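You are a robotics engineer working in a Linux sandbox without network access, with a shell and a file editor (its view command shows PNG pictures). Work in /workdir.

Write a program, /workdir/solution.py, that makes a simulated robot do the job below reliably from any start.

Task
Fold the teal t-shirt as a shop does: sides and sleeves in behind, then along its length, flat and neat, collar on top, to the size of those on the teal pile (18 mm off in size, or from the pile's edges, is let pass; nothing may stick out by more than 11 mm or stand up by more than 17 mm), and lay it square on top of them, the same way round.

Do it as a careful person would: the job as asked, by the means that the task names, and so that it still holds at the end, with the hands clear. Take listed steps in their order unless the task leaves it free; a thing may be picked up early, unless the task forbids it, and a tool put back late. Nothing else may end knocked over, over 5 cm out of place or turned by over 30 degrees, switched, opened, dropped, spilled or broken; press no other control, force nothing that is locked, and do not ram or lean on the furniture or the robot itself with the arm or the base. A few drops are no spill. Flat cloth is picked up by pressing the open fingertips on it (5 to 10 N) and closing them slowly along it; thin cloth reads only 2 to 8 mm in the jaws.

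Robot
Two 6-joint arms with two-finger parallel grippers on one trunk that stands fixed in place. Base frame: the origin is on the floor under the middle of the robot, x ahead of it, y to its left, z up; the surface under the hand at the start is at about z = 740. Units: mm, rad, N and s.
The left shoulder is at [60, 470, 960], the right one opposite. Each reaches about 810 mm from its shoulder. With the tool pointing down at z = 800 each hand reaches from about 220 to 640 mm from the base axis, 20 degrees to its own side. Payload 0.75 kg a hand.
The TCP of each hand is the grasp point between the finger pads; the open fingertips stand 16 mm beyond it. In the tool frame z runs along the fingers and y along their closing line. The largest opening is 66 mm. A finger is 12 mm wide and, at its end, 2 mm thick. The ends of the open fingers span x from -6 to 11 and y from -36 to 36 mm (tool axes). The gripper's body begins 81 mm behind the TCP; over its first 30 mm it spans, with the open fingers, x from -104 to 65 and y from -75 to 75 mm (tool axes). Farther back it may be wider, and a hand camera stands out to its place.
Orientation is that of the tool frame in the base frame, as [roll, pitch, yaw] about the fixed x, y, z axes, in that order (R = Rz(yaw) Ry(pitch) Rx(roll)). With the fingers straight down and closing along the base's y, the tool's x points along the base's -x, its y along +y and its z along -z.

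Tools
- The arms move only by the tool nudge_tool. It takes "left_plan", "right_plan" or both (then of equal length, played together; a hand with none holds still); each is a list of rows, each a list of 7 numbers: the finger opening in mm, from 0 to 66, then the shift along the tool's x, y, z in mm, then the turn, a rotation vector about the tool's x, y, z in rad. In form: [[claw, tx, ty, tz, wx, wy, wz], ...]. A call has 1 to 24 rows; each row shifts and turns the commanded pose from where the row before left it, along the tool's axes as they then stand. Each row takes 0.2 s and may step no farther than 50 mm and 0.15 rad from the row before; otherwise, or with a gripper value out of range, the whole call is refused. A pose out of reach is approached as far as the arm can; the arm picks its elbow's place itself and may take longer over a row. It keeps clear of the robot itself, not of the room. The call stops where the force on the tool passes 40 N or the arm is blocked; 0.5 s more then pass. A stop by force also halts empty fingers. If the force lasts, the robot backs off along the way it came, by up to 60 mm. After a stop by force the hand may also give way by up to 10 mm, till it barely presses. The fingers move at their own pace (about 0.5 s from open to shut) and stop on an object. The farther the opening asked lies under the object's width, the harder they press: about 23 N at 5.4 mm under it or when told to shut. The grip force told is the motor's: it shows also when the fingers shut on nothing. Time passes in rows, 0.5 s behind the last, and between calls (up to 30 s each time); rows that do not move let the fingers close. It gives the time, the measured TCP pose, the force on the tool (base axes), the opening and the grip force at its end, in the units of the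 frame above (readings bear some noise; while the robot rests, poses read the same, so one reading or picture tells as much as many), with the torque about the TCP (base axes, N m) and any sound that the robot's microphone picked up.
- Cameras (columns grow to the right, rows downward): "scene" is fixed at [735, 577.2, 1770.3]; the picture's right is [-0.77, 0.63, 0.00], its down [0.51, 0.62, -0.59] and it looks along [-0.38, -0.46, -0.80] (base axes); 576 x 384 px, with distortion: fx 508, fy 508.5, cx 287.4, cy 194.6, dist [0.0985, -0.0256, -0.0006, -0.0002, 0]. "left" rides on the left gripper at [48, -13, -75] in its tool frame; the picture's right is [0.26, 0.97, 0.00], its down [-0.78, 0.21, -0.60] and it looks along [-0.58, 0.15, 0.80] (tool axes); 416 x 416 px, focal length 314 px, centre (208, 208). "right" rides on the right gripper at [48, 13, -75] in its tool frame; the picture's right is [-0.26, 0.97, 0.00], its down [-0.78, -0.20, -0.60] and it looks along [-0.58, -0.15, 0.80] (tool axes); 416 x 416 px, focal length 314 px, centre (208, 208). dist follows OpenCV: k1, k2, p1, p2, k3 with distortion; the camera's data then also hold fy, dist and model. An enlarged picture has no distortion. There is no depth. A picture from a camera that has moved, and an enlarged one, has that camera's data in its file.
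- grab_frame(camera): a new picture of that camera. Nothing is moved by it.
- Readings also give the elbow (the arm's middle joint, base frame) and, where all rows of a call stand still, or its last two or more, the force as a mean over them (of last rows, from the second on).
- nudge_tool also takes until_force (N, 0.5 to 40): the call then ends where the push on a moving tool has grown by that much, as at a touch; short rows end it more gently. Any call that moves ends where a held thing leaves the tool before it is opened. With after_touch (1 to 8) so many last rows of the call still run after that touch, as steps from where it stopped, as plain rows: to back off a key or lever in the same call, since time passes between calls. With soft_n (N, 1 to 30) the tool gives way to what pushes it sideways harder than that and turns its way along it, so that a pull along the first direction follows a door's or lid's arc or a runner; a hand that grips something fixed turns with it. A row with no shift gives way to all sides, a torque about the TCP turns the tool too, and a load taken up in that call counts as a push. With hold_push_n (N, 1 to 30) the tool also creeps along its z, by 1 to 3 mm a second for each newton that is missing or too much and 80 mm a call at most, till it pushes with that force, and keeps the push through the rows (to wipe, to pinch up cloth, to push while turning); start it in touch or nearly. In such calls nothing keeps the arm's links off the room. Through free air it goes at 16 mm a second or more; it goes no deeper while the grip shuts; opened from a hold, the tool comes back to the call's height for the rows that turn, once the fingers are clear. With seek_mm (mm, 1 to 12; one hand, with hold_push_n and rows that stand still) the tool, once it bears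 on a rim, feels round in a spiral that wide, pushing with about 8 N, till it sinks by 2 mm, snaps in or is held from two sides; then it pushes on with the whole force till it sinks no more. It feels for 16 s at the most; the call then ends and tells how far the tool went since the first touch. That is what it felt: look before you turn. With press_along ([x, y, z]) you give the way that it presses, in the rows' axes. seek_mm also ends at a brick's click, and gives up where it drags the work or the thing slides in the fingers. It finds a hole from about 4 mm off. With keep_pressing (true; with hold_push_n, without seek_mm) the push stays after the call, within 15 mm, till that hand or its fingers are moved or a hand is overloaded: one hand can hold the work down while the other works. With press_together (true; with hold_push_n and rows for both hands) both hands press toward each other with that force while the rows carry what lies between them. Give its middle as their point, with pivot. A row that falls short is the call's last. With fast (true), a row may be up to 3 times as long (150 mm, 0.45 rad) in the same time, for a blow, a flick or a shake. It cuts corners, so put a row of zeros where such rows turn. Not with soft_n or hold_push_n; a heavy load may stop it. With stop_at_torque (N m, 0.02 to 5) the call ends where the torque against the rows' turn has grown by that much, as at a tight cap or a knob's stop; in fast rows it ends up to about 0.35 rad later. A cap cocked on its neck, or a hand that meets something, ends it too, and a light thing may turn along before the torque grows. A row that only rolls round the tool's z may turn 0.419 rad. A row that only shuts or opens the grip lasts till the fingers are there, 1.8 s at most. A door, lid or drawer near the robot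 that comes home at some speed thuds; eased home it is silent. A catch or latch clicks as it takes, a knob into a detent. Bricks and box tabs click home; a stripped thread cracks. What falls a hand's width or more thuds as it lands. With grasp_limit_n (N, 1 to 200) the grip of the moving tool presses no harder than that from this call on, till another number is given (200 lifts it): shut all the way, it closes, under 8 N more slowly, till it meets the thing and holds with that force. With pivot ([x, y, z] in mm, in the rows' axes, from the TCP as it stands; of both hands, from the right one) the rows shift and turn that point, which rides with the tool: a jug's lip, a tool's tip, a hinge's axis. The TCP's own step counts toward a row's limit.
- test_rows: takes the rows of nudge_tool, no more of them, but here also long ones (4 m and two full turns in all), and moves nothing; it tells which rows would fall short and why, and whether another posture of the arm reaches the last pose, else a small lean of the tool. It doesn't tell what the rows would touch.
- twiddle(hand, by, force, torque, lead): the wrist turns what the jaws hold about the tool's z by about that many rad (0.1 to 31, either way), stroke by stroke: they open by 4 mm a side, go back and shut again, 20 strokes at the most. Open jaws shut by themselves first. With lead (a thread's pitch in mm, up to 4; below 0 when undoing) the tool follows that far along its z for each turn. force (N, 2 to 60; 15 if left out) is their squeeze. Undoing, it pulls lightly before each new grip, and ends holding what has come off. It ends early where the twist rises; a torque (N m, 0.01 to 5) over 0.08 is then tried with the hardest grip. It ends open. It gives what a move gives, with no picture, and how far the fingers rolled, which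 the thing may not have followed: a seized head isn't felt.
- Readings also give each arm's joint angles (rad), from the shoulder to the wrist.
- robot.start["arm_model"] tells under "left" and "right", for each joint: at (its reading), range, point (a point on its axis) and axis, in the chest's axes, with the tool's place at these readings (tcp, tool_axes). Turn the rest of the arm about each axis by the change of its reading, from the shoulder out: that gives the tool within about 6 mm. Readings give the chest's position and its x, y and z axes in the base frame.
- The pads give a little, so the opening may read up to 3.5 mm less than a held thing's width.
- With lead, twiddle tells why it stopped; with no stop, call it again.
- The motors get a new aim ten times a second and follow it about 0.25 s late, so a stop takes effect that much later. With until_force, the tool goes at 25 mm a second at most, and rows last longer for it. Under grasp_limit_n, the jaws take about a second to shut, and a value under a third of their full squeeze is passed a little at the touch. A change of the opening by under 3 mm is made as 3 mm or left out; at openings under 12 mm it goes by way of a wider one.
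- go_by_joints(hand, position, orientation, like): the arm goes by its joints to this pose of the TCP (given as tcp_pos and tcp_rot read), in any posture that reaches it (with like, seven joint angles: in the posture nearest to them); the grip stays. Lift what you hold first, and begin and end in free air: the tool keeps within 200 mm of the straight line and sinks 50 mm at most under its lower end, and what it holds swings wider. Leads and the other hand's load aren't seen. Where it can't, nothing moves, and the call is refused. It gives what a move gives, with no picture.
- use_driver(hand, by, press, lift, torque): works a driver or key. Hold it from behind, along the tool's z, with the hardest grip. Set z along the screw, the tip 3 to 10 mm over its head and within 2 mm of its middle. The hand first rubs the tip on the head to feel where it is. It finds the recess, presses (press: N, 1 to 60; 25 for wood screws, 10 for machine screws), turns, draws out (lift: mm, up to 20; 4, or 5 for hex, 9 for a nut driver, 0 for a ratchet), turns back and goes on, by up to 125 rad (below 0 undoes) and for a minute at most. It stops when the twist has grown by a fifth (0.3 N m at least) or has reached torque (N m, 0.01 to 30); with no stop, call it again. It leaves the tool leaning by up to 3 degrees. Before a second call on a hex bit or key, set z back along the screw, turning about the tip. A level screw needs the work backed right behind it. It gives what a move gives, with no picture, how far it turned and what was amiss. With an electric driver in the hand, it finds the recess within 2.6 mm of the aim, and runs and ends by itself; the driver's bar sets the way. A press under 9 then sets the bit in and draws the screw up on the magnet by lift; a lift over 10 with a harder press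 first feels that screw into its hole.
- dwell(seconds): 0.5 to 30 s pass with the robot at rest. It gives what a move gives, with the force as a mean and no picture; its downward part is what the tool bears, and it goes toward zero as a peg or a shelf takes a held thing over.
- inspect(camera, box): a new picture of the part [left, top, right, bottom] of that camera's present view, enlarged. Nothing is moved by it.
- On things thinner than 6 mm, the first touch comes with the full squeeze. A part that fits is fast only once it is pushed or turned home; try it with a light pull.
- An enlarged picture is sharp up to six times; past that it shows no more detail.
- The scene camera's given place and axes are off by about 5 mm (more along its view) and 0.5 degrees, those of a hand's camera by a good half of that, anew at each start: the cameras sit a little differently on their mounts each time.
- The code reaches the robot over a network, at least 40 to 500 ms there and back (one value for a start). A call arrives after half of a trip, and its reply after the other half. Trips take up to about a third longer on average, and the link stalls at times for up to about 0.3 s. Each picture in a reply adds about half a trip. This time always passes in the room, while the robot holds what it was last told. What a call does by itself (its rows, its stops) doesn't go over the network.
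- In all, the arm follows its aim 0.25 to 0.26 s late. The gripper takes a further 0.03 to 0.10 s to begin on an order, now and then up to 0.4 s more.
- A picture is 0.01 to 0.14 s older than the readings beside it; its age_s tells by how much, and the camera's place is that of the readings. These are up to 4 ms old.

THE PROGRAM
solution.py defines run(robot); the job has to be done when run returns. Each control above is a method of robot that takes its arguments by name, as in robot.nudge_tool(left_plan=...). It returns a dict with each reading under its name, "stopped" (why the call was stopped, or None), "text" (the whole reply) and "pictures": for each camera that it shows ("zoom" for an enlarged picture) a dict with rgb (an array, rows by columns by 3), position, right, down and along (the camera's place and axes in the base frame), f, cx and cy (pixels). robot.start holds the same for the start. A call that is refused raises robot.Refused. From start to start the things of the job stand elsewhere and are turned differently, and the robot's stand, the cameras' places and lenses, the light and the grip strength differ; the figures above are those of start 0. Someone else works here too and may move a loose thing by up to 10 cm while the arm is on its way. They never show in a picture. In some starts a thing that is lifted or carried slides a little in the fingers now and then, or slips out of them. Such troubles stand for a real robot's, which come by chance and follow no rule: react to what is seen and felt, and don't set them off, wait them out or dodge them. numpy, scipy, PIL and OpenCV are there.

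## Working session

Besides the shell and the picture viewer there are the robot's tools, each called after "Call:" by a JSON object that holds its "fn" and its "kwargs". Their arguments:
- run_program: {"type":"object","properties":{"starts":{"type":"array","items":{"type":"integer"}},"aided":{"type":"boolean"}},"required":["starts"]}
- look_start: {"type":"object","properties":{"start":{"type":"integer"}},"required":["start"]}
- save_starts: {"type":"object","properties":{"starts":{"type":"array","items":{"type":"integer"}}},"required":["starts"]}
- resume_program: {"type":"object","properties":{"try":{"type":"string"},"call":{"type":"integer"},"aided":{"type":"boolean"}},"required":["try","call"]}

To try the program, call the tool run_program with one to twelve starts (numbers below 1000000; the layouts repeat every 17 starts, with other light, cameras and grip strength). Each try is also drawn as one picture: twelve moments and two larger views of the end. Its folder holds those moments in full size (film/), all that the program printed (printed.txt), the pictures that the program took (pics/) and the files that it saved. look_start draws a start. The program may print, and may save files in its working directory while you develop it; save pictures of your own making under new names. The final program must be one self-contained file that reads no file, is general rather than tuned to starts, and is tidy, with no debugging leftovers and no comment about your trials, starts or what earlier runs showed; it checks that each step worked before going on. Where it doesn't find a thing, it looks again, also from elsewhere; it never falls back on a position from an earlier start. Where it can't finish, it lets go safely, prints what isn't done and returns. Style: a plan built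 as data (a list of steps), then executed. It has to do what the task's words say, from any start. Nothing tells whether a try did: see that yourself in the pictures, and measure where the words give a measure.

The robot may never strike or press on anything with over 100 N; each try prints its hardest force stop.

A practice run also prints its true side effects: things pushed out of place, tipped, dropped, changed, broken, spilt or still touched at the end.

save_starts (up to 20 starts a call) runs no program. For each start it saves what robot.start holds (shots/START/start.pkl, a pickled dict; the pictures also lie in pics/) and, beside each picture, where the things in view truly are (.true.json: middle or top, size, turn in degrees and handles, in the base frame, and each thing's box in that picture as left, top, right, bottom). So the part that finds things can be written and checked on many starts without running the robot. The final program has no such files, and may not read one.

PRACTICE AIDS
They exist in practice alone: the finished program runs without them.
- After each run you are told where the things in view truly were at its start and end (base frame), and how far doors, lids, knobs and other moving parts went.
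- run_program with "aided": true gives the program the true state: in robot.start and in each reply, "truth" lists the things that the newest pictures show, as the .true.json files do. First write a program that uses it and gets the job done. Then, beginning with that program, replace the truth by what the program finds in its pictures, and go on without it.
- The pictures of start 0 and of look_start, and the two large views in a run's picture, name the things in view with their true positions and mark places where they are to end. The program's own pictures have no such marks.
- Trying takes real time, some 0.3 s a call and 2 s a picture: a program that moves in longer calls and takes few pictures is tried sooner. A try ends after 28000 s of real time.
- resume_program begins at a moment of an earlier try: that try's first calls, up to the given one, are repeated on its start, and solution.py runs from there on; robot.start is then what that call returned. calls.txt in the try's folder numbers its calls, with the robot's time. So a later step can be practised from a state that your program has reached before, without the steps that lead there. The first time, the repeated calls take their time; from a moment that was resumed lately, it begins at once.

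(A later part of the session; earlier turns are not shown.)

```bash
cd /workdir; cat g.py; cat sq.py; ls runs | tail -40; ls runs/024_start62; for s in 51 53 54 58 59 62 63 65 67; do echo == $s; grep -E "^(F0|F1|M5|M4|TAKE|PACKET g1|FOLD|HANG)" runs/024_start$s/log.txt | head -20; done
```

```text
import sys,cv2,numpy as np,os
run=sys.argv[1]; starts=sys.argv[2].split(','); names=sys.argv[3].split(','); H=int(sys.argv[4]) if len(sys.argv)>4 else 300
rows=[]
for s in starts:
    row=[]
    for n in names:
        im=cv2.imread(f'/workdir/runs/{run}_start{s}/{n}.png')
        if im is None: continue
        if im.shape[:2]==(420,760): im=im[70:390,90:500]
        im=cv2.resize(im,(im.shape[1]*H//im.shape[0],H),interpolation=cv2.INTER_AREA); cv2.putText(im,f'{s} {n}',(3,12),0,0.45,(0,255,255)); row.append(im)
    if row: rows.append(np.hstack(row))
cols=int(sys.argv[5]) if len(sys.argv)>5 else 1
W=max(r.shape[1] for r in rows); rows=[np.pad(r,((0,0),(0,W-r.shape[1]),(0,0))) for r in rows]
while len(rows)%cols: rows.append(rows[0]*0)
cv2.imwrite('/tmp/a.png',np.vstack([np.hstack(rows[k:k+cols]) for k in range(0,len(rows),cols)]))
import sys,re,numpy as np,ast
def spin(v,a):
    c,s=np.cos(a),np.sin(a); v=np.asarray(v,float); return np.stack([v[...,0]*c-v[...,1]*s,v[...,0]*s+v[...,1]*c],-1)
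for s in sys.argv[2].split(','):
    L=open(f'/workdir/runs/{sys.argv[1]}_start{s}/log.txt').read().split('\n')
    slab=None; on=False; what=''; first=None
    print('==',s,L[0][:110])
    for l in L:
        if l.startswith('STEP'):
            if 'check' in l: on=True
            elif 'shirt' in l and on: break
        if 'SLAB' in l:
            c=ast.literal_eval(l[l.index('['):l.index(']')+1])
            if c[2]>765: slab=(np.array(c[:2]),np.radians(float(l.split(']')[1])+90))
        if not on: continue
        if 'pushed to' in l: pushed=l[13:]
        if l.startswith('SQUARED'): what=l[8:]+pushed
        if l.startswith('PAT'): what='pat'+l[5:11]
        if l.startswith('PILE'): what='pushpile'
        if l.startswith('HEIGHT') or l.startswith('TROUBLE'): print('  ',l[:80])
        if l.startswith('PACKET'): print('     ',re.sub(r'\s+',' ',l[7:9]+l[l.index('len')-1:]).replace('.','')); what=None
        if 'TRUTH' in l and what and slab is not None:
            first=first or slab
            t=ast.literal_eval(l[l.index('{'):]); f=lambda P:str(spin(np.array(P)[...,:2]-slab[0],-slab[1]).round().astype(int).tolist()).replace(' ','')
            print(f'  {what:26s} top {t["top_z"]:.0f} c',f(t['centre']),f(t['corners']),'hem',f(t['own_corners'][:2]),'neck',f(t['neck']),'slab',spin(slab[0]-first[0],-first[1]).round()); what=None
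022_start2
022_start7
022_start9
023_start34
023_start35
023_start36
023_start37
023_start39
023_start41
023_start42
023_start44
023_start45
023_start46
023_start48
023_start50
024_start51
024_start52
024_start53
024_start54
024_start56
024_start58
024_start59
024_start61
024_start62
024_start63
024_start65
024_start67
tw_start0
tw_start1
tw_start11
tw_start13
tw_start15
tw_start16
tw_start2
tw_start3
tw_start4
tw_start5
tw_start6
tw_start7
tw_start9
calls.txt
f0.png
f1.png
film
film.png
g1.png
g1z.png
g2.png
g2z.png
g3.png
g3z.png
g4.png
g4z.png
g5.png
g5z.png
log.txt
m0.png
m2.png
m4.png
m5.png
p.png
p_1.png
p_2.png
p_3.png
p_4.png
pics
printed.txt
sl.png
solution.py
views.pkl
== 51
TAKE left [512. 259.] (array([512.23, 258.85, 756.  ,  -0.  ,  -0.  ,  -1.86]), np.False_, [0])
TAKE left [513. 259.] (array([512.81, 258.69, 756.  ,  -0.  ,  -0.  ,  -1.83]), np.False_, [0])
TAKE right [311. -49.] (array([311.33, -49.15, 756.  ,   0.  ,   0.  ,   1.26]), np.False_, [0])
TAKE right [361.   5.] (array([360.84,   4.79, 756.  ,   0.  ,   0.  ,   0.57]), np.False_, [0])
M4 350 130160.0 [290. 180.] [ 280. -170.]
TAKE left [307. 166.] (array([306.59, 165.52, 756.  ,  -0.  ,  -0.  ,  -1.6 ]), np.False_, [0])
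TAKE right [ 297. -156.] (array([ 297.39, -156.49,  756.  ,    0.  ,    0.  ,    1.54]), np.False_, [0])
M5 [259.  31.] [ 0.997 -0.078] [350. 349. 351. 351. 353. 353. 353.] 468 [307.   2.]
TAKE left [271. -62.] (array([271.25, -62.24, 756.  ,   0.  ,  -0.  ,  -0.08]), np.False_, [0])
TAKE right [689. -90.] (array([659.85, -92.71, 750.56,   0.79,   0.31,   0.37]), np.False_, [3])
F0 [289. 114.] [-0.19   0.982] [ 5.  3.  1. -0. -1. -1. -1. -1. -1. -1. -0. -0.  0. -0.  0.  0.  1.  1.  0. -2.] [270. 271. 271. 271. 272. 274. 275. 274. 273.] [-248.  227.] [-91. -92.]
TAKE left [436. 349.] (array([442.75, 314.02, 756.  ,   0.  ,  -0.  ,  -1.38]), np.False_, [6])
TAKE right [505. -63.] (array([505.86, -65.17, 755.82,  -0.03,   0.15,   1.76]), np.False_, [0])
F1 [ 429. -114.] [-0.158  0.987] [190. 189. 187. 187. 184. 185. 187. 188. 190. 189. 189. 187. 187. 189. 189. 192. 189.] [  0. 476.] [163.  -4.]
TAKE left [446. 139.] (array([452.13, 141.03, 758.74,  -0.39,  -0.1 ,  -2.88]), np.False_, [0])
TAKE right [332. 118.] (array([321.93, 114.91, 756.03,   0.7 ,   0.18,   0.26]), np.False_, [0])
FOLD skew -0.014 length 249 end [ 281. -273.]
HANG 236
PACKET g1 [ 378.5  -240.66    0.35] len [-122.  119.] edges [ -95. -101. -107. -109. -113. -117. -123.] [ 90.  95. 100. 102. 106. 109. 108.] emblem [-40.  -7.]
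== 53
TAKE left [367. 164.] (array([367.41, 164.17, 756.  ,  -0.  ,  -0.  ,  -1.7 ]), np.False_, [0])
TAKE left [367. 162.] (array([367.  , 162.23, 756.  ,  -0.  ,  -0.  ,  -1.72]), np.False_, [0])
TAKE right [312.   1.] (array([312.12,   1.27, 756.  ,  -0.  ,   0.  ,   1.82]), np.False_, [0])
TAKE right [504. -55.] (array([502.41, -55.68, 755.92,   0.09,   0.05,   0.47]), np.False_, [0])
M4 334 123412.0 [288. 170.] [ 288. -164.]
TAKE left [305. 156.] (array([305.  , 156.  , 756.  ,   0.  ,  -0.  ,  -1.57]), np.False_, [0])
TAKE right [ 305. -150.] (array([ 305.  , -150.  ,  756.  ,    0.  ,    0.  ,    1.57]), np.False_, [0])
M5 [243.  33.] [ 0.99  -0.143] [348. 344. 345. 345. 347. 348. 347.] 487 [321.   1.]
TAKE left [258. -62.] (array([258.68, -61.78, 755.98,  -0.05,   0.01,  -0.14]), np.False_, [0])
TAKE right [ 681. -118.] (array([ 670.2 , -120.99,  751.71,    0.72,    0.23,    0.31]), np.False_, [0])
F0 [288. 114.] [-0.224  0.975] [ 7.  4.  2. -1. -2. -3. -5. -6. -7.  6.  6.  5.  4.  3.  1. -0. -2. -4. -4. -9.] [268. 267. 267. 266. 265. 264. 263. 263. 257.] [-249.  222.] [-85. -92.]
TAKE left [428. 351.] (array([427.64, 351.33, 756.  ,   0.  ,  -0.  ,  -1.34]), np.False_, [0])
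TAKE right [511. -56.] (array([511.96, -60.18, 755.5 ,  -0.06,   0.24,   1.8 ]), np.False_, [0])
F1 [ 444. -107.] [-0.236  0.972] [197. 196. 193. 187. 182. 177. 173. 167. 182. 185. 185. 187. 189. 191. 192. 196. 188.] [ -0. 470.] [168.  -2.]
TAKE left [437. 147.] (array([443.03, 148.7 , 758.74,  -0.38,  -0.13,  -2.8 ]), np.False_, [0])
TAKE right [325. 116.] (array([314.96, 113.52, 756.03,   0.7 ,   0.17,   0.24]), np.False_, [0])
FOLD skew 0.001 length 250 end [ 292. -271.]
HANG 236
PACKET g1 [ 391.05 -244.91    0.27] len [-116.  128.] edges [ -88.  -93. -101. -105. -111. -120. -121.] [ 90.  93. 101. 110. 115. 119. 116.] emblem [-27.  -7.]
== 54
TAKE left [398.  65.] (array([397.53,  65.07, 756.  ,  -0.  ,  -0.  ,  -1.9 ]), np.False_, [0])
TAKE left [398.  65.] (array([397.78,  64.99, 756.  ,  -0.  ,  -0.  ,  -1.89]), np.False_, [0])
TAKE right [348. -12.] (array([348.25, -12.  , 756.  ,   0.  ,   0.  ,   1.56]), np.False_, [0])
TAKE right [471. -49.] (array([471.08, -48.86, 756.  ,   0.  ,   0.  ,   0.72]), np.False_, [0])
M4 343 124348.0 [290. 184.] [ 266. -158.]
TAKE left [306. 169.] (array([305.98, 168.84, 756.  ,  -0.  ,  -0.  ,  -1.64]), np.False_, [0])
TAKE right [ 284. -145.] (array([ 283.94, -145.22,  756.  ,    0.  ,    0.  ,    1.5 ]), np.False_, [0])
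M5 [254.  23.] [ 1.   -0.02] [334. 338. 340. 342. 342. 344. 342.] 473 [310.   4.]
TAKE left [270. -68.] (array([269.95, -68.37, 756.  ,   0.  ,  -0.  ,  -0.02]), np.False_, [0])
TAKE right [693. -72.] (array([646.58, -75.81, 751.15,   0.73,   0.33,   0.43]), np.False_, [6])
F0 [289. 114.] [-0.169  0.986] [ 4.  4.  2.  1. -0. -2. -2. -3. -3. -3. -1.  0.  1.  0.  0.  2.  1.  1.  2.  1.] [264. 264. 264. 262. 263. 260. 258. 255. 260.] [-259.  217.] [-97. -95.]
TAKE left [441. 342.] (array([441.19, 342.01, 756.  ,   0.  ,  -0.  ,  -1.4 ]), np.False_, [0])
TAKE right [504. -82.] (array([503.98, -82.41, 756.  ,  -0.  ,   0.  ,   1.74]), np.False_, [0])
F1 [ 430. -124.] [-0.161  0.987] [181. 187. 188. 186. 183. 181. 182. 179. 177. 181. 181. 182. 186. 188. 187. 191. 193.] [  0. 475.] [167. -11.]
TAKE left [447. 130.] (array([452.89, 131.56, 758.74,  -0.39,  -0.1 ,  -2.88]), np.False_, [0])
TAKE right [333. 108.] (array([322.54, 106.11, 756.03,   0.71,   0.12,   0.16]), np.False_, [0])
FOLD skew -0.036 length 249 end [ 285. -275.]
HANG 236
PACKET g1 [ 385.47 -252.31    0.26] len [-121.  123.] edges [ -88.  -94. -104. -110. -111. -118. -104.] [ 98. 106. 113. 121. 129. 129. 124.] emblem [-33.  20.]
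TAKE right [ 438. -176.] (array([ 437.77, -176.38,  805.  ,    0.  ,    0.  ,    0.26]), np.False_, [0])
== 58
TAKE left [554. 209.] (array([553.93, 208.94, 756.  ,  -0.  ,  -0.  ,  -1.88]), np.False_, [0])
TAKE left [552. 207.] (array([552.1 , 206.89, 756.  ,  -0.  ,  -0.  ,  -1.87]), np.False_, [0])
TAKE right [307. -35.] (array([307.47, -34.92, 756.  ,   0.  ,   0.  ,   1.07]), np.False_, [0])
TAKE right [365.   4.] (array([365.22,   4.17, 756.  ,   0.  ,   0.  ,   0.53]), np.False_, [0])
M4 336 129632.0 [274. 186.] [ 270. -150.]
TAKE left [291. 172.] (array([290.83, 171.8 , 756.  ,  -0.  ,  -0.  ,  -1.58]), np.False_, [0])
TAKE right [ 287. -136.] (array([ 287.17, -136.2 ,  756.  ,    0.  ,    0.  ,    1.56]), np.False_, [0])
M5 [246.  25.] [ 0.999 -0.033] [348. 344. 343. 342. 344. 346. 344.] 467 [304.   3.]
TAKE left [260. -67.] (array([259.97, -66.78, 756.  ,   0.  ,  -0.  ,  -0.03]), np.False_, [0])
TAKE right [677. -76.] (array([648.53, -79.79, 751.15,   0.73,   0.32,   0.42]), np.False_, [3])
F0 [289. 114.] [-0.186  0.983] [ 3.  3.  2. -0. -1. -2. -1. -1. -2. -3. -0. -0. -0. -0. -1.  1.  1.  2.  2.  0.] [264. 264. 262. 261. 263. 262. 265. 265. 262.] [-252.  224.] [-89. -94.]
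TAKE left [437. 352.] (array([436.64, 351.89, 756.  ,   0.  ,  -0.  ,  -1.38]), np.False_, [0])
TAKE right [506. -69.] (array([506.47, -70.24, 755.92,  -0.02,   0.1 ,   1.76]), np.False_, [0])
F1 [ 430. -117.] [-0.177  0.984] [187. 186. 185. 184. 181. 179. 179. 179. 178. 181. 182. 185. 187. 189. 193. 196. 195.] [  0. 480.] [166.  -4.]
TAKE left [441. 137.] (array([446.96, 138.57, 758.74,  -0.38,  -0.11,  -2.86]), np.False_, [0])
TAKE right [327. 113.] (array([317.05, 110.98, 756.03,   0.71,   0.13,   0.18]), np.False_, [0])
FOLD skew 0.005 length 249 end [ 288. -259.]
HANG 236
PACKET g1 [ 388.85 -240.66    0.21] len [-123.  125.] edges [ -93.  -97. -103. -106. -108. -111. -116.] [ 95. 106. 111. 115. 113. 113. 110.] emblem [-31.  -2.]
== 59
TAKE left [441. 226.] (array([441.16, 226.02, 756.  ,  -0.  ,  -0.  ,  -1.61]), np.False_, [0])
TAKE left [441. 224.] (array([441.47, 224.01, 756.  ,  -0.  ,  -0.  ,  -1.6 ]), np.False_, [0])
TAKE right [322. -41.] (array([322.21, -40.82, 756.  ,   0.  ,   0.  ,   1.31]), np.False_, [0])
TAKE right [339.  26.] (array([339.21,  26.18, 756.  ,   0.  ,   0.  ,   0.53]), np.False_, [0])
M4 349 122492.0 [294. 184.] [ 274. -164.]
TAKE left [310. 169.] (array([310.17, 169.05, 756.  ,  -0.  ,  -0.  ,  -1.63]), np.False_, [0])
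TAKE right [ 292. -151.] (array([ 291.78, -151.  ,  756.  ,    0.  ,    0.  ,    1.51]), np.False_, [0])
M5 [247.  38.] [ 0.999 -0.043] [352. 350. 348. 350. 350. 352. 354.] 471 [309.   1.]
TAKE left [260. -54.] (array([260.  , -54.  , 756.  ,   0.  ,  -0.  ,  -0.04]), np.False_, [0])
TAKE right [685. -67.] (array([643.94, -70.57, 750.56,   0.78,   0.34,   0.41]), np.False_, [5])
F0 [290. 114.] [-0.169  0.986] [ 4.  3.  2.  0. -1. -1. -2. -1. -1. -0. -1. -1. -0.  0.  1.  1.  1.  1.  0.  0.] [266. 266. 266. 265. 265. 262. 264. 264. 264.] [-258.  218.] [-95. -91.]
TAKE left [442. 343.] (array([442.48, 342.58, 756.  ,   0.  ,  -0.  ,  -1.4 ]), np.False_, [0])
TAKE right [505. -81.] (array([504.78, -80.97, 756.  ,  -0.  ,   0.  ,   1.74]), np.False_, [0])
F1 [ 430. -125.] [-0.167  0.986] [183. 185. 185. 183. 181. 179. 179. 180. 180. 182. 183. 185. 185. 188. 191. 190. 193.] [ -0. 479.] [165.  -3.]
TAKE left [443. 129.] (array([449.07, 130.51, 758.74,  -0.39,  -0.11,  -2.87]), np.False_, [0])
TAKE right [329. 106.] (array([318.89, 104.23, 756.03,   0.71,   0.12,   0.17]), np.False_, [0])
FOLD skew 0.002 length 248 end [ 280. -277.]
HANG 236
PACKET g1 [ 380.22 -256.41    0.23] len [-122.  122.] edges [ -89.  -93. -100. -105. -109. -112. -114.] [ 91. 104. 109. 113. 129. 122. 119.] emblem [-31.  -5.]
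== 62
TAKE left [462. 189.] (array([461.86, 188.96, 756.  ,  -0.  ,  -0.  ,  -1.88]), np.False_, [0])
TAKE left [460. 187.] (array([460.39, 186.8 , 756.  ,  -0.  ,  -0.  ,  -1.86]), np.False_, [0])
TAKE right [307. -35.] (array([307.36, -34.86, 756.  ,   0.  ,   0.  ,   1.08]), np.False_, [0])
TAKE right [378.  -9.] (array([378.43,  -8.59, 756.  ,   0.  ,   0.  ,   0.61]), np.False_, [0])
M4 335 127216.0 [296. 208.] [ 268. -126.]
TAKE left [312. 193.] (array([311.77, 192.63, 756.  ,  -0.  ,  -0.  ,  -1.65]), np.False_, [0])
TAKE right [ 286. -113.] (array([ 286.11, -113.47,  756.  ,    0.  ,    0.  ,    1.49]), np.False_, [0])
M5 [249.  32.] [ 0.999 -0.039] [348. 348. 348. 350. 352. 352. 350.] 470 [305.   1.]
TAKE left [262. -60.] (array([261.9 , -60.37, 756.  ,   0.  ,  -0.  ,  -0.04]), np.False_, [0])
TAKE right [685. -72.] (array([649.86, -75.61, 750.56,   0.78,   0.34,   0.41]), np.False_, [4])
F0 [292. 114.] [-0.193  0.981] [ 2.  1.  1.  0. -1. -1. -1. -0. -0. -0. -0. -1. -0.  0.  0.  0.  1.  1.  0. -1.] [263. 264. 264. 263. 263. 263. 264. 264. 259.] [-255.  222.] [-92. -88.]
TAKE left [439. 344.] (array([444.86, 314.92, 756.  ,   0.  ,  -0.  ,  -1.38]), np.False_, [5])
TAKE right [511. -71.] (array([510.92, -72.52, 755.92,  -0.02,   0.1 ,   1.77]), np.False_, [0])
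F1 [ 434. -117.] [-0.172  0.985] [192. 190. 189. 187. 185. 184. 184. 185. 185. 185. 186. 189. 191. 191. 195. 195. 196.] [  0. 475.] [165.   1.]
TAKE left [447. 137.] (array([452.5 , 138.66, 758.74,  -0.39,  -0.11,  -2.87]), np.False_, [0])
TAKE right [333. 114.] (array([322.44, 111.78, 756.03,   0.71,   0.12,   0.17]), np.False_, [0])
FOLD skew -0.004 length 250 end [ 277. -274.]
HANG 236
PACKET g1 [ 377.31 -251.86    0.24] len [-123.  121.] edges [ -89.  -99. -104. -107. -113. -118. -111.] [102. 111. 118. 125. 135. 143. 139.] emblem [-34.  -4.]
== 63
TAKE left [500. 240.] (array([499.97, 240.1 , 756.  ,   0.  ,  -0.  ,  -1.47]), np.False_, [0])
TAKE left [501. 238.] (array([501.32, 238.04, 756.  ,   0.  ,  -0.  ,  -1.5 ]), np.False_, [0])
TAKE right [358. -52.] (array([358.42, -52.41, 756.  ,   0.  ,   0.  ,   1.39]), np.False_, [0])
TAKE right [362.  23.] (array([361.84,  23.03, 756.  ,   0.  ,   0.  ,   0.47]), np.False_, [0])
M4 342 119308.0 [298. 172.] [ 284. -170.]
TAKE left [314. 157.] (array([314.41, 157.32, 756.  ,  -0.  ,  -0.  ,  -1.61]), np.False_, [0])
TAKE right [ 302. -157.] (array([ 301.56, -156.71,  756.  ,    0.  ,    0.  ,    1.53]), np.False_, [0])
M5 [254.  29.] [ 0.997 -0.074] [347. 345. 345. 349. 349. 351. 353.] 472 [306.   1.]
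TAKE left [266. -63.] (array([265.93, -63.15, 756.  ,   0.  ,  -0.  ,  -0.07]), np.False_, [0])
TAKE right [687. -89.] (array([657.88, -92.56, 750.56,   0.79,   0.31,   0.38]), np.False_, [3])
F0 [291. 114.] [-0.203  0.979] [ 3.  3.  1.  0. -1. -2. -1. -1. -1. -1. -1. -1. -0.  0. -0.  0.  1.  2.  2.  2.] [258. 258. 258. 257. 257. 258. 258. 259. 258.] [-254.  223.] [-91. -86.]
TAKE left [435. 350.] (array([440.83, 320.5 , 756.  ,   0.  ,  -0.  ,  -1.37]), np.False_, [5])
TAKE right [511. -65.] (array([511.08, -66.87, 755.82,  -0.03,   0.15,   1.78]), np.False_, [0])
F1 [ 434. -116.] [-0.183  0.983] [192. 187. 185. 183. 180. 179. 183. 183. 185. 187. 190. 191. 194. 196. 199. 202. 197.] [  0. 477.] [166.   1.]
TAKE left [443. 138.] (array([449.27, 139.69, 758.74,  -0.38,  -0.11,  -2.86]), np.False_, [0])
TAKE right [330. 113.] (array([319.53, 111.29, 756.03,   0.71,   0.13,   0.18]), np.False_, [0])
FOLD skew -0.008 length 248 end [ 291. -271.]
HANG 236
PACKET g1 [ 388.85 -240.52    0.35] len [-128.  117.] edges [ -91. -102. -110. -114. -118. -120. -119.] [102. 107. 112. 118. 130. 132. 127.] emblem [-40.  -7.]
== 65
TAKE left [423. 154.] (array([423.12, 154.03, 756.  ,   0.  ,  -0.  ,  -1.51]), np.False_, [0])
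TAKE left [424. 156.] (array([423.83, 156.08, 756.  ,   0.  ,  -0.  ,  -1.48]), np.False_, [0])
TAKE right [315. -55.] (array([315.43, -54.62, 756.  ,   0.  ,   0.  ,   1.34]), np.False_, [0])
TAKE right [363.   1.] (array([362.84,   0.78, 756.  ,   0.  ,   0.  ,   0.57]), np.False_, [0])
M4 342 122596.0 [280. 168.] [ 274. -174.]
TAKE left [297. 154.] (array([296.75, 153.7 , 756.  ,  -0.  ,  -0.  ,  -1.59]), np.False_, [0])
TAKE right [ 291. -160.] (array([ 291.24, -160.3 ,  756.  ,    0.  ,    0.  ,    1.55]), np.False_, [0])
M5 [257.  28.] [ 0.999 -0.048] [350. 350. 350. 352. 354. 354. 352.] 471 [307.   1.]
TAKE left [268. -64.] (array([268.01, -63.74, 756.  ,   0.  ,  -0.  ,  -0.05]), np.False_, [0])
TAKE right [692. -79.] (array([651.03, -82.05, 751.15,   0.74,   0.31,   0.4 ]), np.False_, [5])
F0 [286. 113.] [-0.185  0.983] [ 3.  2.  1.  1. -1. -1. -1. -1. -1. -1. -0.  0.  0. -0.  0.  0.  1.  1.  1. -0.] [268. 268. 268. 268. 268. 269. 268. 269. 269.] [-263.  214.] [-101.  -92.]
TAKE left [436. 338.] (array([436.29, 338.2 , 756.  ,   0.  ,  -0.  ,  -1.39]), np.False_, [0])
TAKE right [505. -83.] (array([505.32, -83.21, 756.  ,  -0.  ,   0.  ,   1.76]), np.False_, [0])
F1 [ 426. -130.] [-0.17   0.985] [182. 182. 182. 180. 177. 176. 179. 179. 180. 182. 183. 186. 187. 190. 193. 196. 196.] [  0. 479.] [166.  -7.]
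TAKE left [439. 124.] (array([445.21, 125.89, 758.74,  -0.39,  -0.11,  -2.87]), np.False_, [0])
TAKE right [325. 101.] (array([315.09,  99.26, 756.03,   0.71,   0.12,   0.17]), np.False_, [0])
FOLD skew -0.033 length 248 end [ 295. -284.]
HANG 236
PACKET g1 [ 392.29 -253.64    0.33] len [-122.  123.] edges [ -91.  -97. -103. -106. -111. -113. -115.] [ 90.  99. 104. 105. 104. 101. 102.] emblem [-35.  -2.]
== 67
TAKE left [580. 219.] (array([580.42, 218.79, 756.  ,  -0.  ,  -0.  ,  -1.85]), np.False_, [0])
TAKE left [578. 217.] (array([578.37, 216.81, 756.  ,  -0.  ,  -0.  ,  -1.86]), np.False_, [0])
TAKE right [320. -43.] (array([319.54, -42.65, 756.  ,   0.  ,   0.  ,   1.34]), np.False_, [0])
TAKE right [371.   5.] (array([370.68,   5.04, 756.  ,   0.  ,   0.  ,   0.58]), np.False_, [0])
M4 340 126116.0 [284. 162.] [ 288. -178.]
TAKE left [301. 148.] (array([301.16, 148.2 , 756.  ,   0.  ,  -0.  ,  -1.56]), np.False_, [0])
TAKE right [ 305. -164.] (array([ 304.83, -163.8 ,  756.  ,   -0.  ,    0.  ,    1.58]), np.False_, [0])
M5 [255.  33.] [ 0.996 -0.084] [345. 345. 347. 349. 351. 351. 351.] 471 [305.   5.]
TAKE left [265. -60.] (array([265.29, -59.71, 756.  ,   0.  ,  -0.  ,  -0.08]), np.False_, [0])
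TAKE right [684. -90.] (array([660.39, -93.3 , 750.56,   0.79,   0.3 ,   0.37]), np.False_, [2])
F0 [287. 113.] [-0.157  0.988] [ 3.  3.  1.  0.  0. -0. -1. -0. -1. -1. -0. -1. -0. -1. -0.  0.  1.  2.  3.  2.] [261. 261. 259. 259. 260. 261. 262. 264. 262.] [-251.  229.] [-87. -90.]
TAKE left [441. 350.] (array([446.56, 314.75, 756.  ,   0.  ,  -0.  ,  -1.41]), np.False_, [6])
TAKE right [499. -75.] (array([498.59, -75.33, 756.  ,  -0.  ,   0.  ,   1.73]), np.False_, [0])
F1 [ 422. -119.] [-0.146  0.989] [184. 176. 176. 178. 179. 179. 182. 182. 186. 188. 190. 192. 192. 194. 196. 198. 201.] [ -0. 479.] [167.  -8.]
TAKE left [442. 135.] (array([448.39, 136.2 , 758.74,  -0.39,  -0.1 ,  -2.9 ]), np.False_, [0])
TAKE right [328. 114.] (array([317.87, 111.71, 756.03,   0.7 ,   0.18,   0.25]), np.False_, [0])
FOLD skew -0.002 length 248 end [ 287. -274.]
HANG 236
PACKET g1 [ 385.58 -245.87    0.31] len [-122.  122.] edges [ -94. -103. -107. -112. -118. -128. -118.] [104. 109. 112. 117. 126. 129. 140.] emblem [-36.  -5.]
TAKE right [ 434. -167.] (array([ 433.75, -167.26,  805.  ,    0.  ,    0.  ,    0.31]), np.False_, [0])
```

```bash
cd /workdir; python3 g.py 024 51,53,54,58,59,62,63,65,67 g1,g1z 330 3
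```

```text
(no output)
```

View /tmp/a.png

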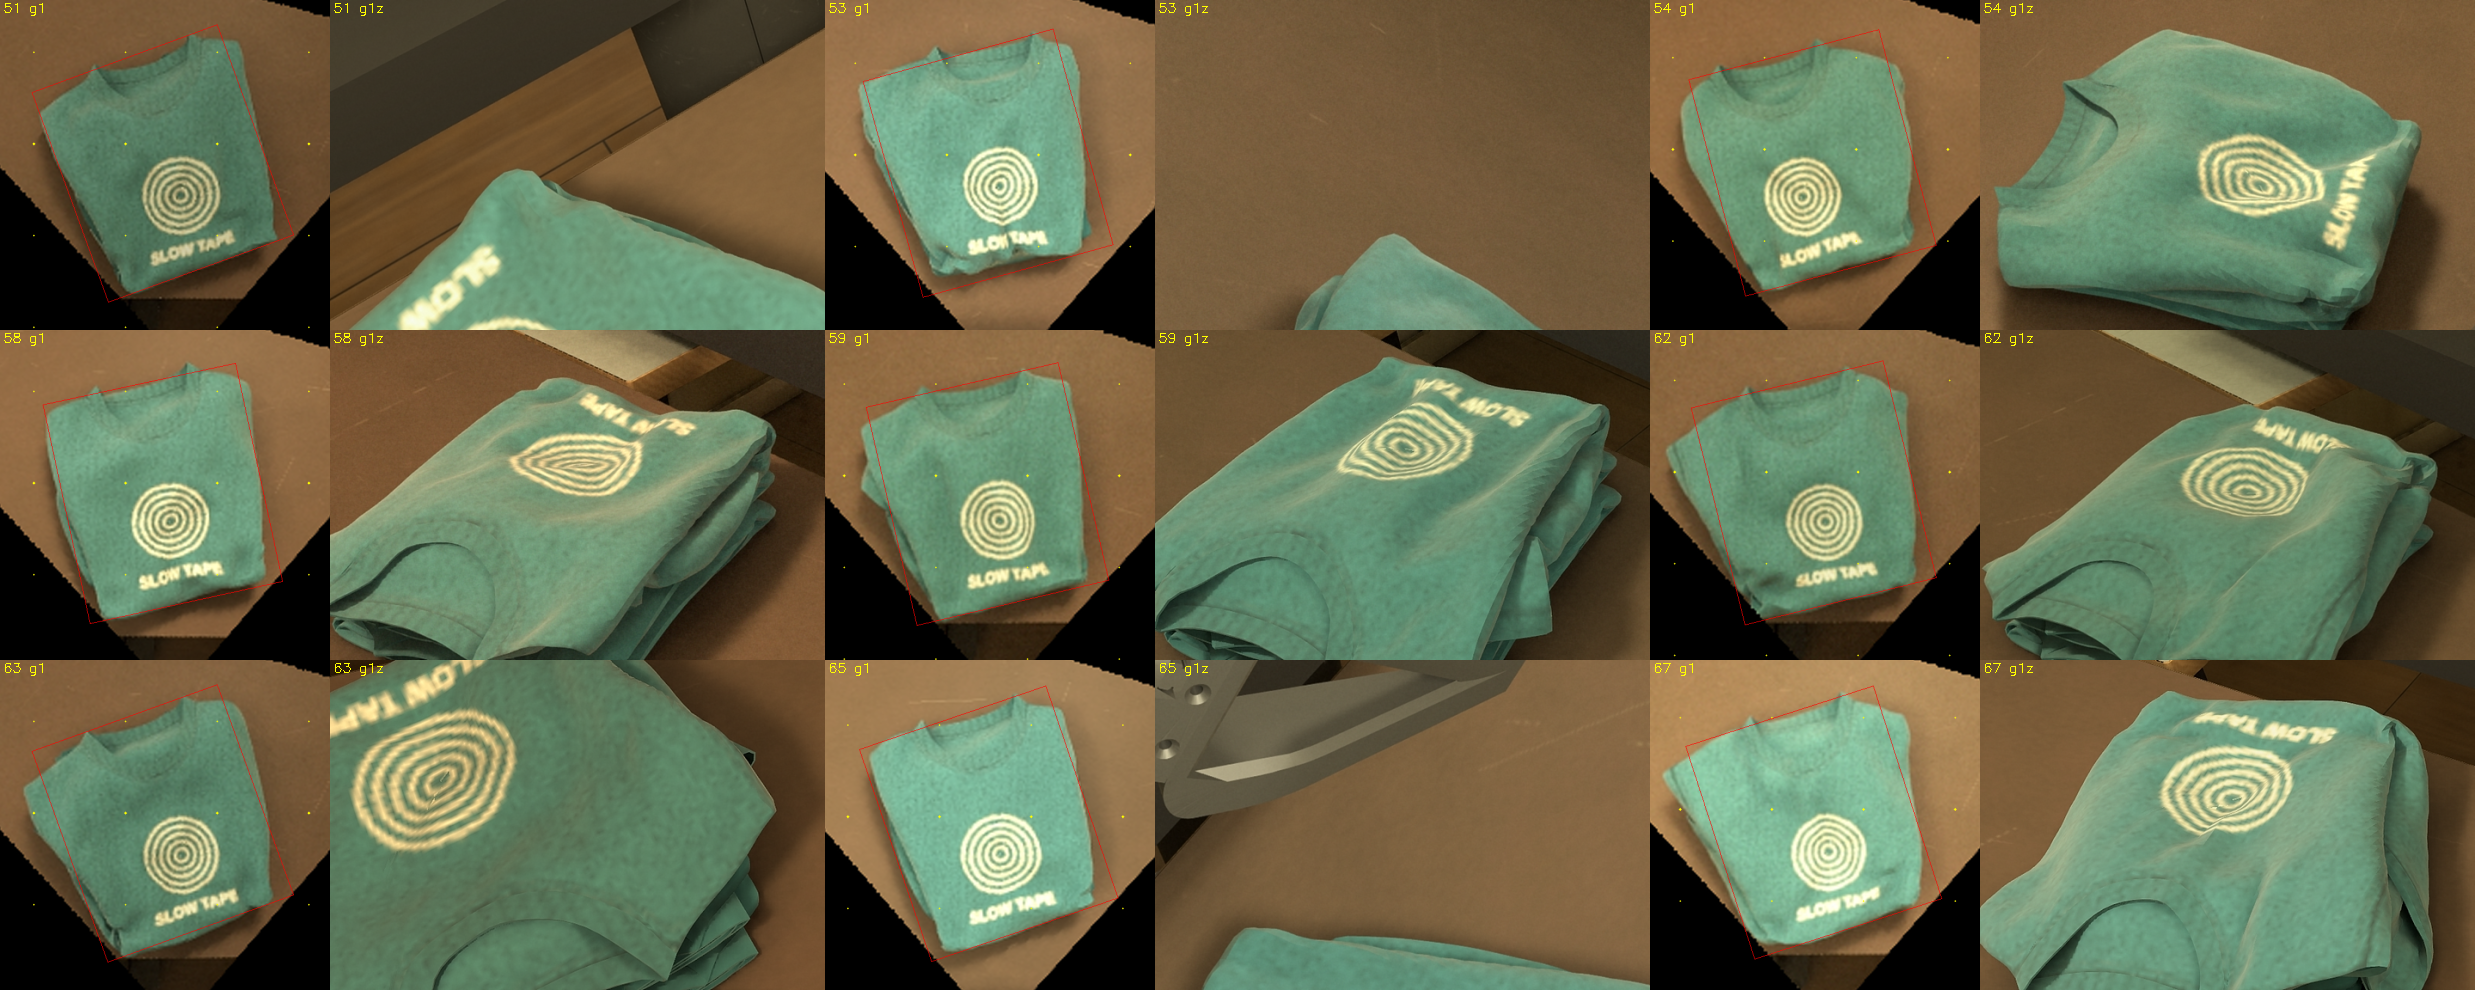

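```bash
cd /workdir; python3 g.py 023 34,35,36,37,39,41,42,44,45,46,48,50 f1,g1 330 3; cp /tmp/a.png /tmp/b.png; python3 g.py 024 51,53,54,58,59,62,63,65,67 f1,g1 330 3;  for s in 34 35 36 37 39 41 42 44 45 46 48 50; do echo == $s $(head -1 runs/023_start$s/log.txt); grep -E "^(F1|PACKET g1)" runs/023_start$s/log.txt | head -2; done
```

```text
== 34 layout 0 {'sw': 40.0, 'widths': (190, 181), 'wipe1': 16, 'lean1': 0.0, 'apex': 142, 'wipe2': 24, 'px': 388, 'pa': 0.22, 'keep': 0, 'lw': 48.0, 'lpush': 9.0, 'pat': True, 'redo': False, 'rview': False}
F1 [ 421. -126.] [-0.147  0.989] [182. 180. 180. 180. 177. 176. 175. 177. 178. 181. 185. 189. 190. 191. 191. 194. 196.] [  0. 484.] [166.   1.]
PACKET g1 [ 380.58 -242.89    0.35] len [-124.  115.] edges [ -87.  -99. -106. -111. -116. -118. -115.] [ 90.  96. 103. 108. 115. 123. 114.] emblem [-45.  -2.]
== 35 layout 1 {'sw': 40.0, 'widths': (186, 174), 'wipe1': 16, 'lean1': 0.0, 'apex': 142, 'wipe2': 24, 'px': 388, 'pa': 0.22, 'keep': 0, 'lw': 48.0, 'lpush': 9.0, 'pat': False, 'redo': True, 'rview': False}
== 36 layout 2 {'sw': 40.0, 'widths': (190, 181), 'wipe1': 16, 'lean1': 0.0, 'apex': 142, 'wipe2': 24, 'px': 388, 'pa': 0.22, 'keep': 1, 'lw': 48.0, 'lpush': 9.0, 'pat': False, 'redo': False, 'rview': True}
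== 37 layout 3 {'sw': 40.0, 'widths': (186, 174), 'wipe1': 16, 'lean1': 0.0, 'apex': 142, 'wipe2': 24, 'px': 388, 'pa': 0.22, 'keep': 1, 'lw': 48.0, 'lpush': 9.0, 'pat': True, 'redo': False, 'rview': False}
F1 [ 430. -122.] [-0.181  0.984] [178. 177. 173. 172. 170. 170. 171. 171. 170. 173. 174. 174. 174. 175. 176. 179. 181.] [ -0. 475.] [163.   4.]
PACKET g1 [ 389.44 -251.08    0.3 ] len [-123.  121.] edges [ -87.  -96. -103. -108. -112. -118. -120.] [ 90.  95.  97.  98. 100. 102.  95.] emblem [-31. -14.]
== 39 layout 5 {'sw': 40.0, 'widths': (190, 181), 'wipe1': 16, 'lean1': 0.0, 'apex': 142, 'wipe2': 24, 'px': 388, 'pa': 0.22, 'keep': 0, 'lw': 48.0, 'lpush': 12.0, 'pat': False, 'redo': True, 'rview': False}
F1 [ 433. -126.] [-0.184  0.983] [188. 188. 187. 186. 183. 182. 182. 183. 181. 185. 185. 183. 180. 181. 181. 181. 182.] [ -0. 481.] [166.  -1.]
PACKET g1 [ 381.51 -262.91    0.25] len [-121.  123.] edges [ -90. -100. -107. -113. -119. -126. -127.] [ 92.  98. 103. 109. 114. 117. 119.] emblem [-41.  -3.]
== 41 layout 7 {'sw': 40.0, 'widths': (186, 174), 'wipe1': 16, 'lean1': 0.0, 'apex': 142, 'wipe2': 24, 'px': 388, 'pa': 0.22, 'keep': 0, 'lw': 48.0, 'lpush': 12.0, 'pat': False, 'redo': False, 'rview': True}
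F1 [ 416. -128.] [-0.156  0.988] [167. 170. 173. 173. 174. 172. 174. 174. 174. 176. 179. 183. 183. 186. 187. 189. 191.] [ -0. 480.] [164.  -7.]
PACKET g1 [ 388.9  -255.66    0.22] len [-122.  116.] edges [ -89.  -94. -102. -109. -114. -116. -113.] [ 92. 100. 108. 112. 114. 119. 111.] emblem [-39.   5.]
== 42 layout 8 {'sw': 40.0, 'widths': (190, 181), 'wipe1': 16, 'lean1': 0.0, 'apex': 142, 'wipe2': 24, 'px': 388, 'pa': 0.22, 'keep': 1, 'lw': 48.0, 'lpush': 12.0, 'pat': True, 'redo': False, 'rview': False}
F1 [ 424. -132.] [-0.145  0.989] [176. 179. 181. 184. 183. 184. 184. 186. 189. 189. 189. 190. 191. 190. 192. 193. 192.] [  0. 476.] [159.  -0.]
PACKET g1 [ 383.25 -261.      0.23] len [-121.  119.] edges [ -90.  -94.  -99. -103. -107. -110. -110.] [ 96.  99. 106. 110. 114. 117. 112.] emblem [-33.  -2.]
== 44 layout 10 {'sw': 40.0, 'widths': (186, 174), 'wipe1': 16, 'lean1': 0.0, 'apex': 142, 'wipe2': 24, 'px': 388, 'pa': 0.22, 'keep': 1, 'lw': 48.0, 'lpush': 12.0, 'pat': False, 'redo': True, 'rview': False}
F1 [ 428. -119.] [-0.169  0.986] [176. 176. 176. 181. 173. 173. 173. 176. 178. 180. 181. 182. 185. 189. 191. 192. 191.] [ -0. 480.] [164.  -3.]
PACKET g1 [ 388.99 -244.46    0.35] len [-124.  114.] edges [ -88.  -93.  -96.  -98. -104. -109. -108.] [ 95. 101. 107. 112. 116. 120. 111.] emblem [-43.   2.]
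== 45 layout 11 {'sw': 40.0, 'widths': (190, 181), 'wipe1': 16, 'lean1': 0.0, 'apex': 142, 'wipe2': 24, 'px': 388, 'pa': 0.22, 'keep': 0, 'lw': 56.0, 'lpush': 9.0, 'pat': False, 'redo': False, 'rview': True}
F1 [ 425. -111.] [-0.164  0.986] [184. 183. 182. 183. 180. 179. 179. 180. 181. 183. 185. 185. 187. 187. 189. 191. 193.] [  0. 478.] [165.  -6.]
PACKET g1 [ 382.74 -237.57    0.21] len [-130.  111.] edges [ -92. -100. -102. -105. -107. -110. -100.] [ 98. 106. 110. 114. 114. 114. 112.] emblem [-49.  -1.]
== 46 layout 12 {'sw': 40.0, 'widths': (186, 174), 'wipe1': 16, 'lean1': 0.0, 'apex': 142, 'wipe2': 24, 'px': 388, 'pa': 0.22, 'keep': 0, 'lw': 56.0, 'lpush': 9.0, 'pat': True, 'redo': False, 'rview': False}
F1 [ 424. -122.] [-0.138  0.99 ] [178. 176. 177. 176. 169. 167. 167. 166. 169. 170. 170. 170. 171. 170. 170. 170. 170.] [ -0. 477.] [165.  -7.]
PACKET g1 [ 396.11 -243.94    0.32] len [-125.  119.] edges [ -87.  -92. -100. -108. -115. -120. -104.] [ 91.  96.  99. 106. 109. 112. 111.] emblem [-45.   1.]
== 48 layout 14 {'sw': 40.0, 'widths': (190, 181), 'wipe1': 16, 'lean1': 0.0, 'apex': 142, 'wipe2': 24, 'px': 388, 'pa': 0.22, 'keep': 1, 'lw': 56.0, 'lpush': 9.0, 'pat': False, 'redo': True, 'rview': False}
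F1 [ 434. -119.] [-0.168  0.986] [183. 180. 188. 181. 181. 181. 183. 185. 186. 187. 187. 187. 189. 189. 192. 194. 194.] [  0. 478.] [166.   1.]
PACKET g1 [ 387.6  -241.22    0.34] len [-126.  117.] edges [ -88.  -93.  -98. -103. -107. -110. -110.] [ 90.  94.  96. 100. 102. 102. 103.] emblem [-42.  -4.]
== 50 layout 16 {'sw': 40.0, 'widths': (186, 174), 'wipe1': 16, 'lean1': 0.0, 'apex': 142, 'wipe2': 24, 'px': 388, 'pa': 0.22, 'keep': 1, 'lw': 56.0, 'lpush': 9.0, 'pat': False, 'redo': False, 'rview': True}
F1 [ 426. -122.] [-0.136  0.991] [171. 162. 173. 169. 152. 134. 133. 132. 135. 138. 140. 140. 141. 141. 146. 144. 142.] [ -0. 472.] [166.   3.][ WARN:0@0.026] global loadsave.cpp:275 findDecoder imread_('/workdir/runs/023_start35/f1.png'): can't open/read file: check file path/integrity
[ WARN:0@0.026] global loadsave.cpp:275 findDecoder imread_('/workdir/runs/023_start35/g1.png'): can't open/read file: check file path/integrity
[ WARN:0@0.026] global loadsave.cpp:275 findDecoder imread_('/workdir/runs/023_start36/f1.png'): can't open/read file: check file path/integrity
[ WARN:0@0.026] global loadsave.cpp:275 findDecoder imread_('/workdir/runs/023_start36/g1.png'): can't open/read file: check file path/integrity
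[ WARN:0@0.179] global loadsave.cpp:275 findDecoder imread_('/workdir/runs/023_start50/g1.png'): can't open/read file: check file path/integrity
```

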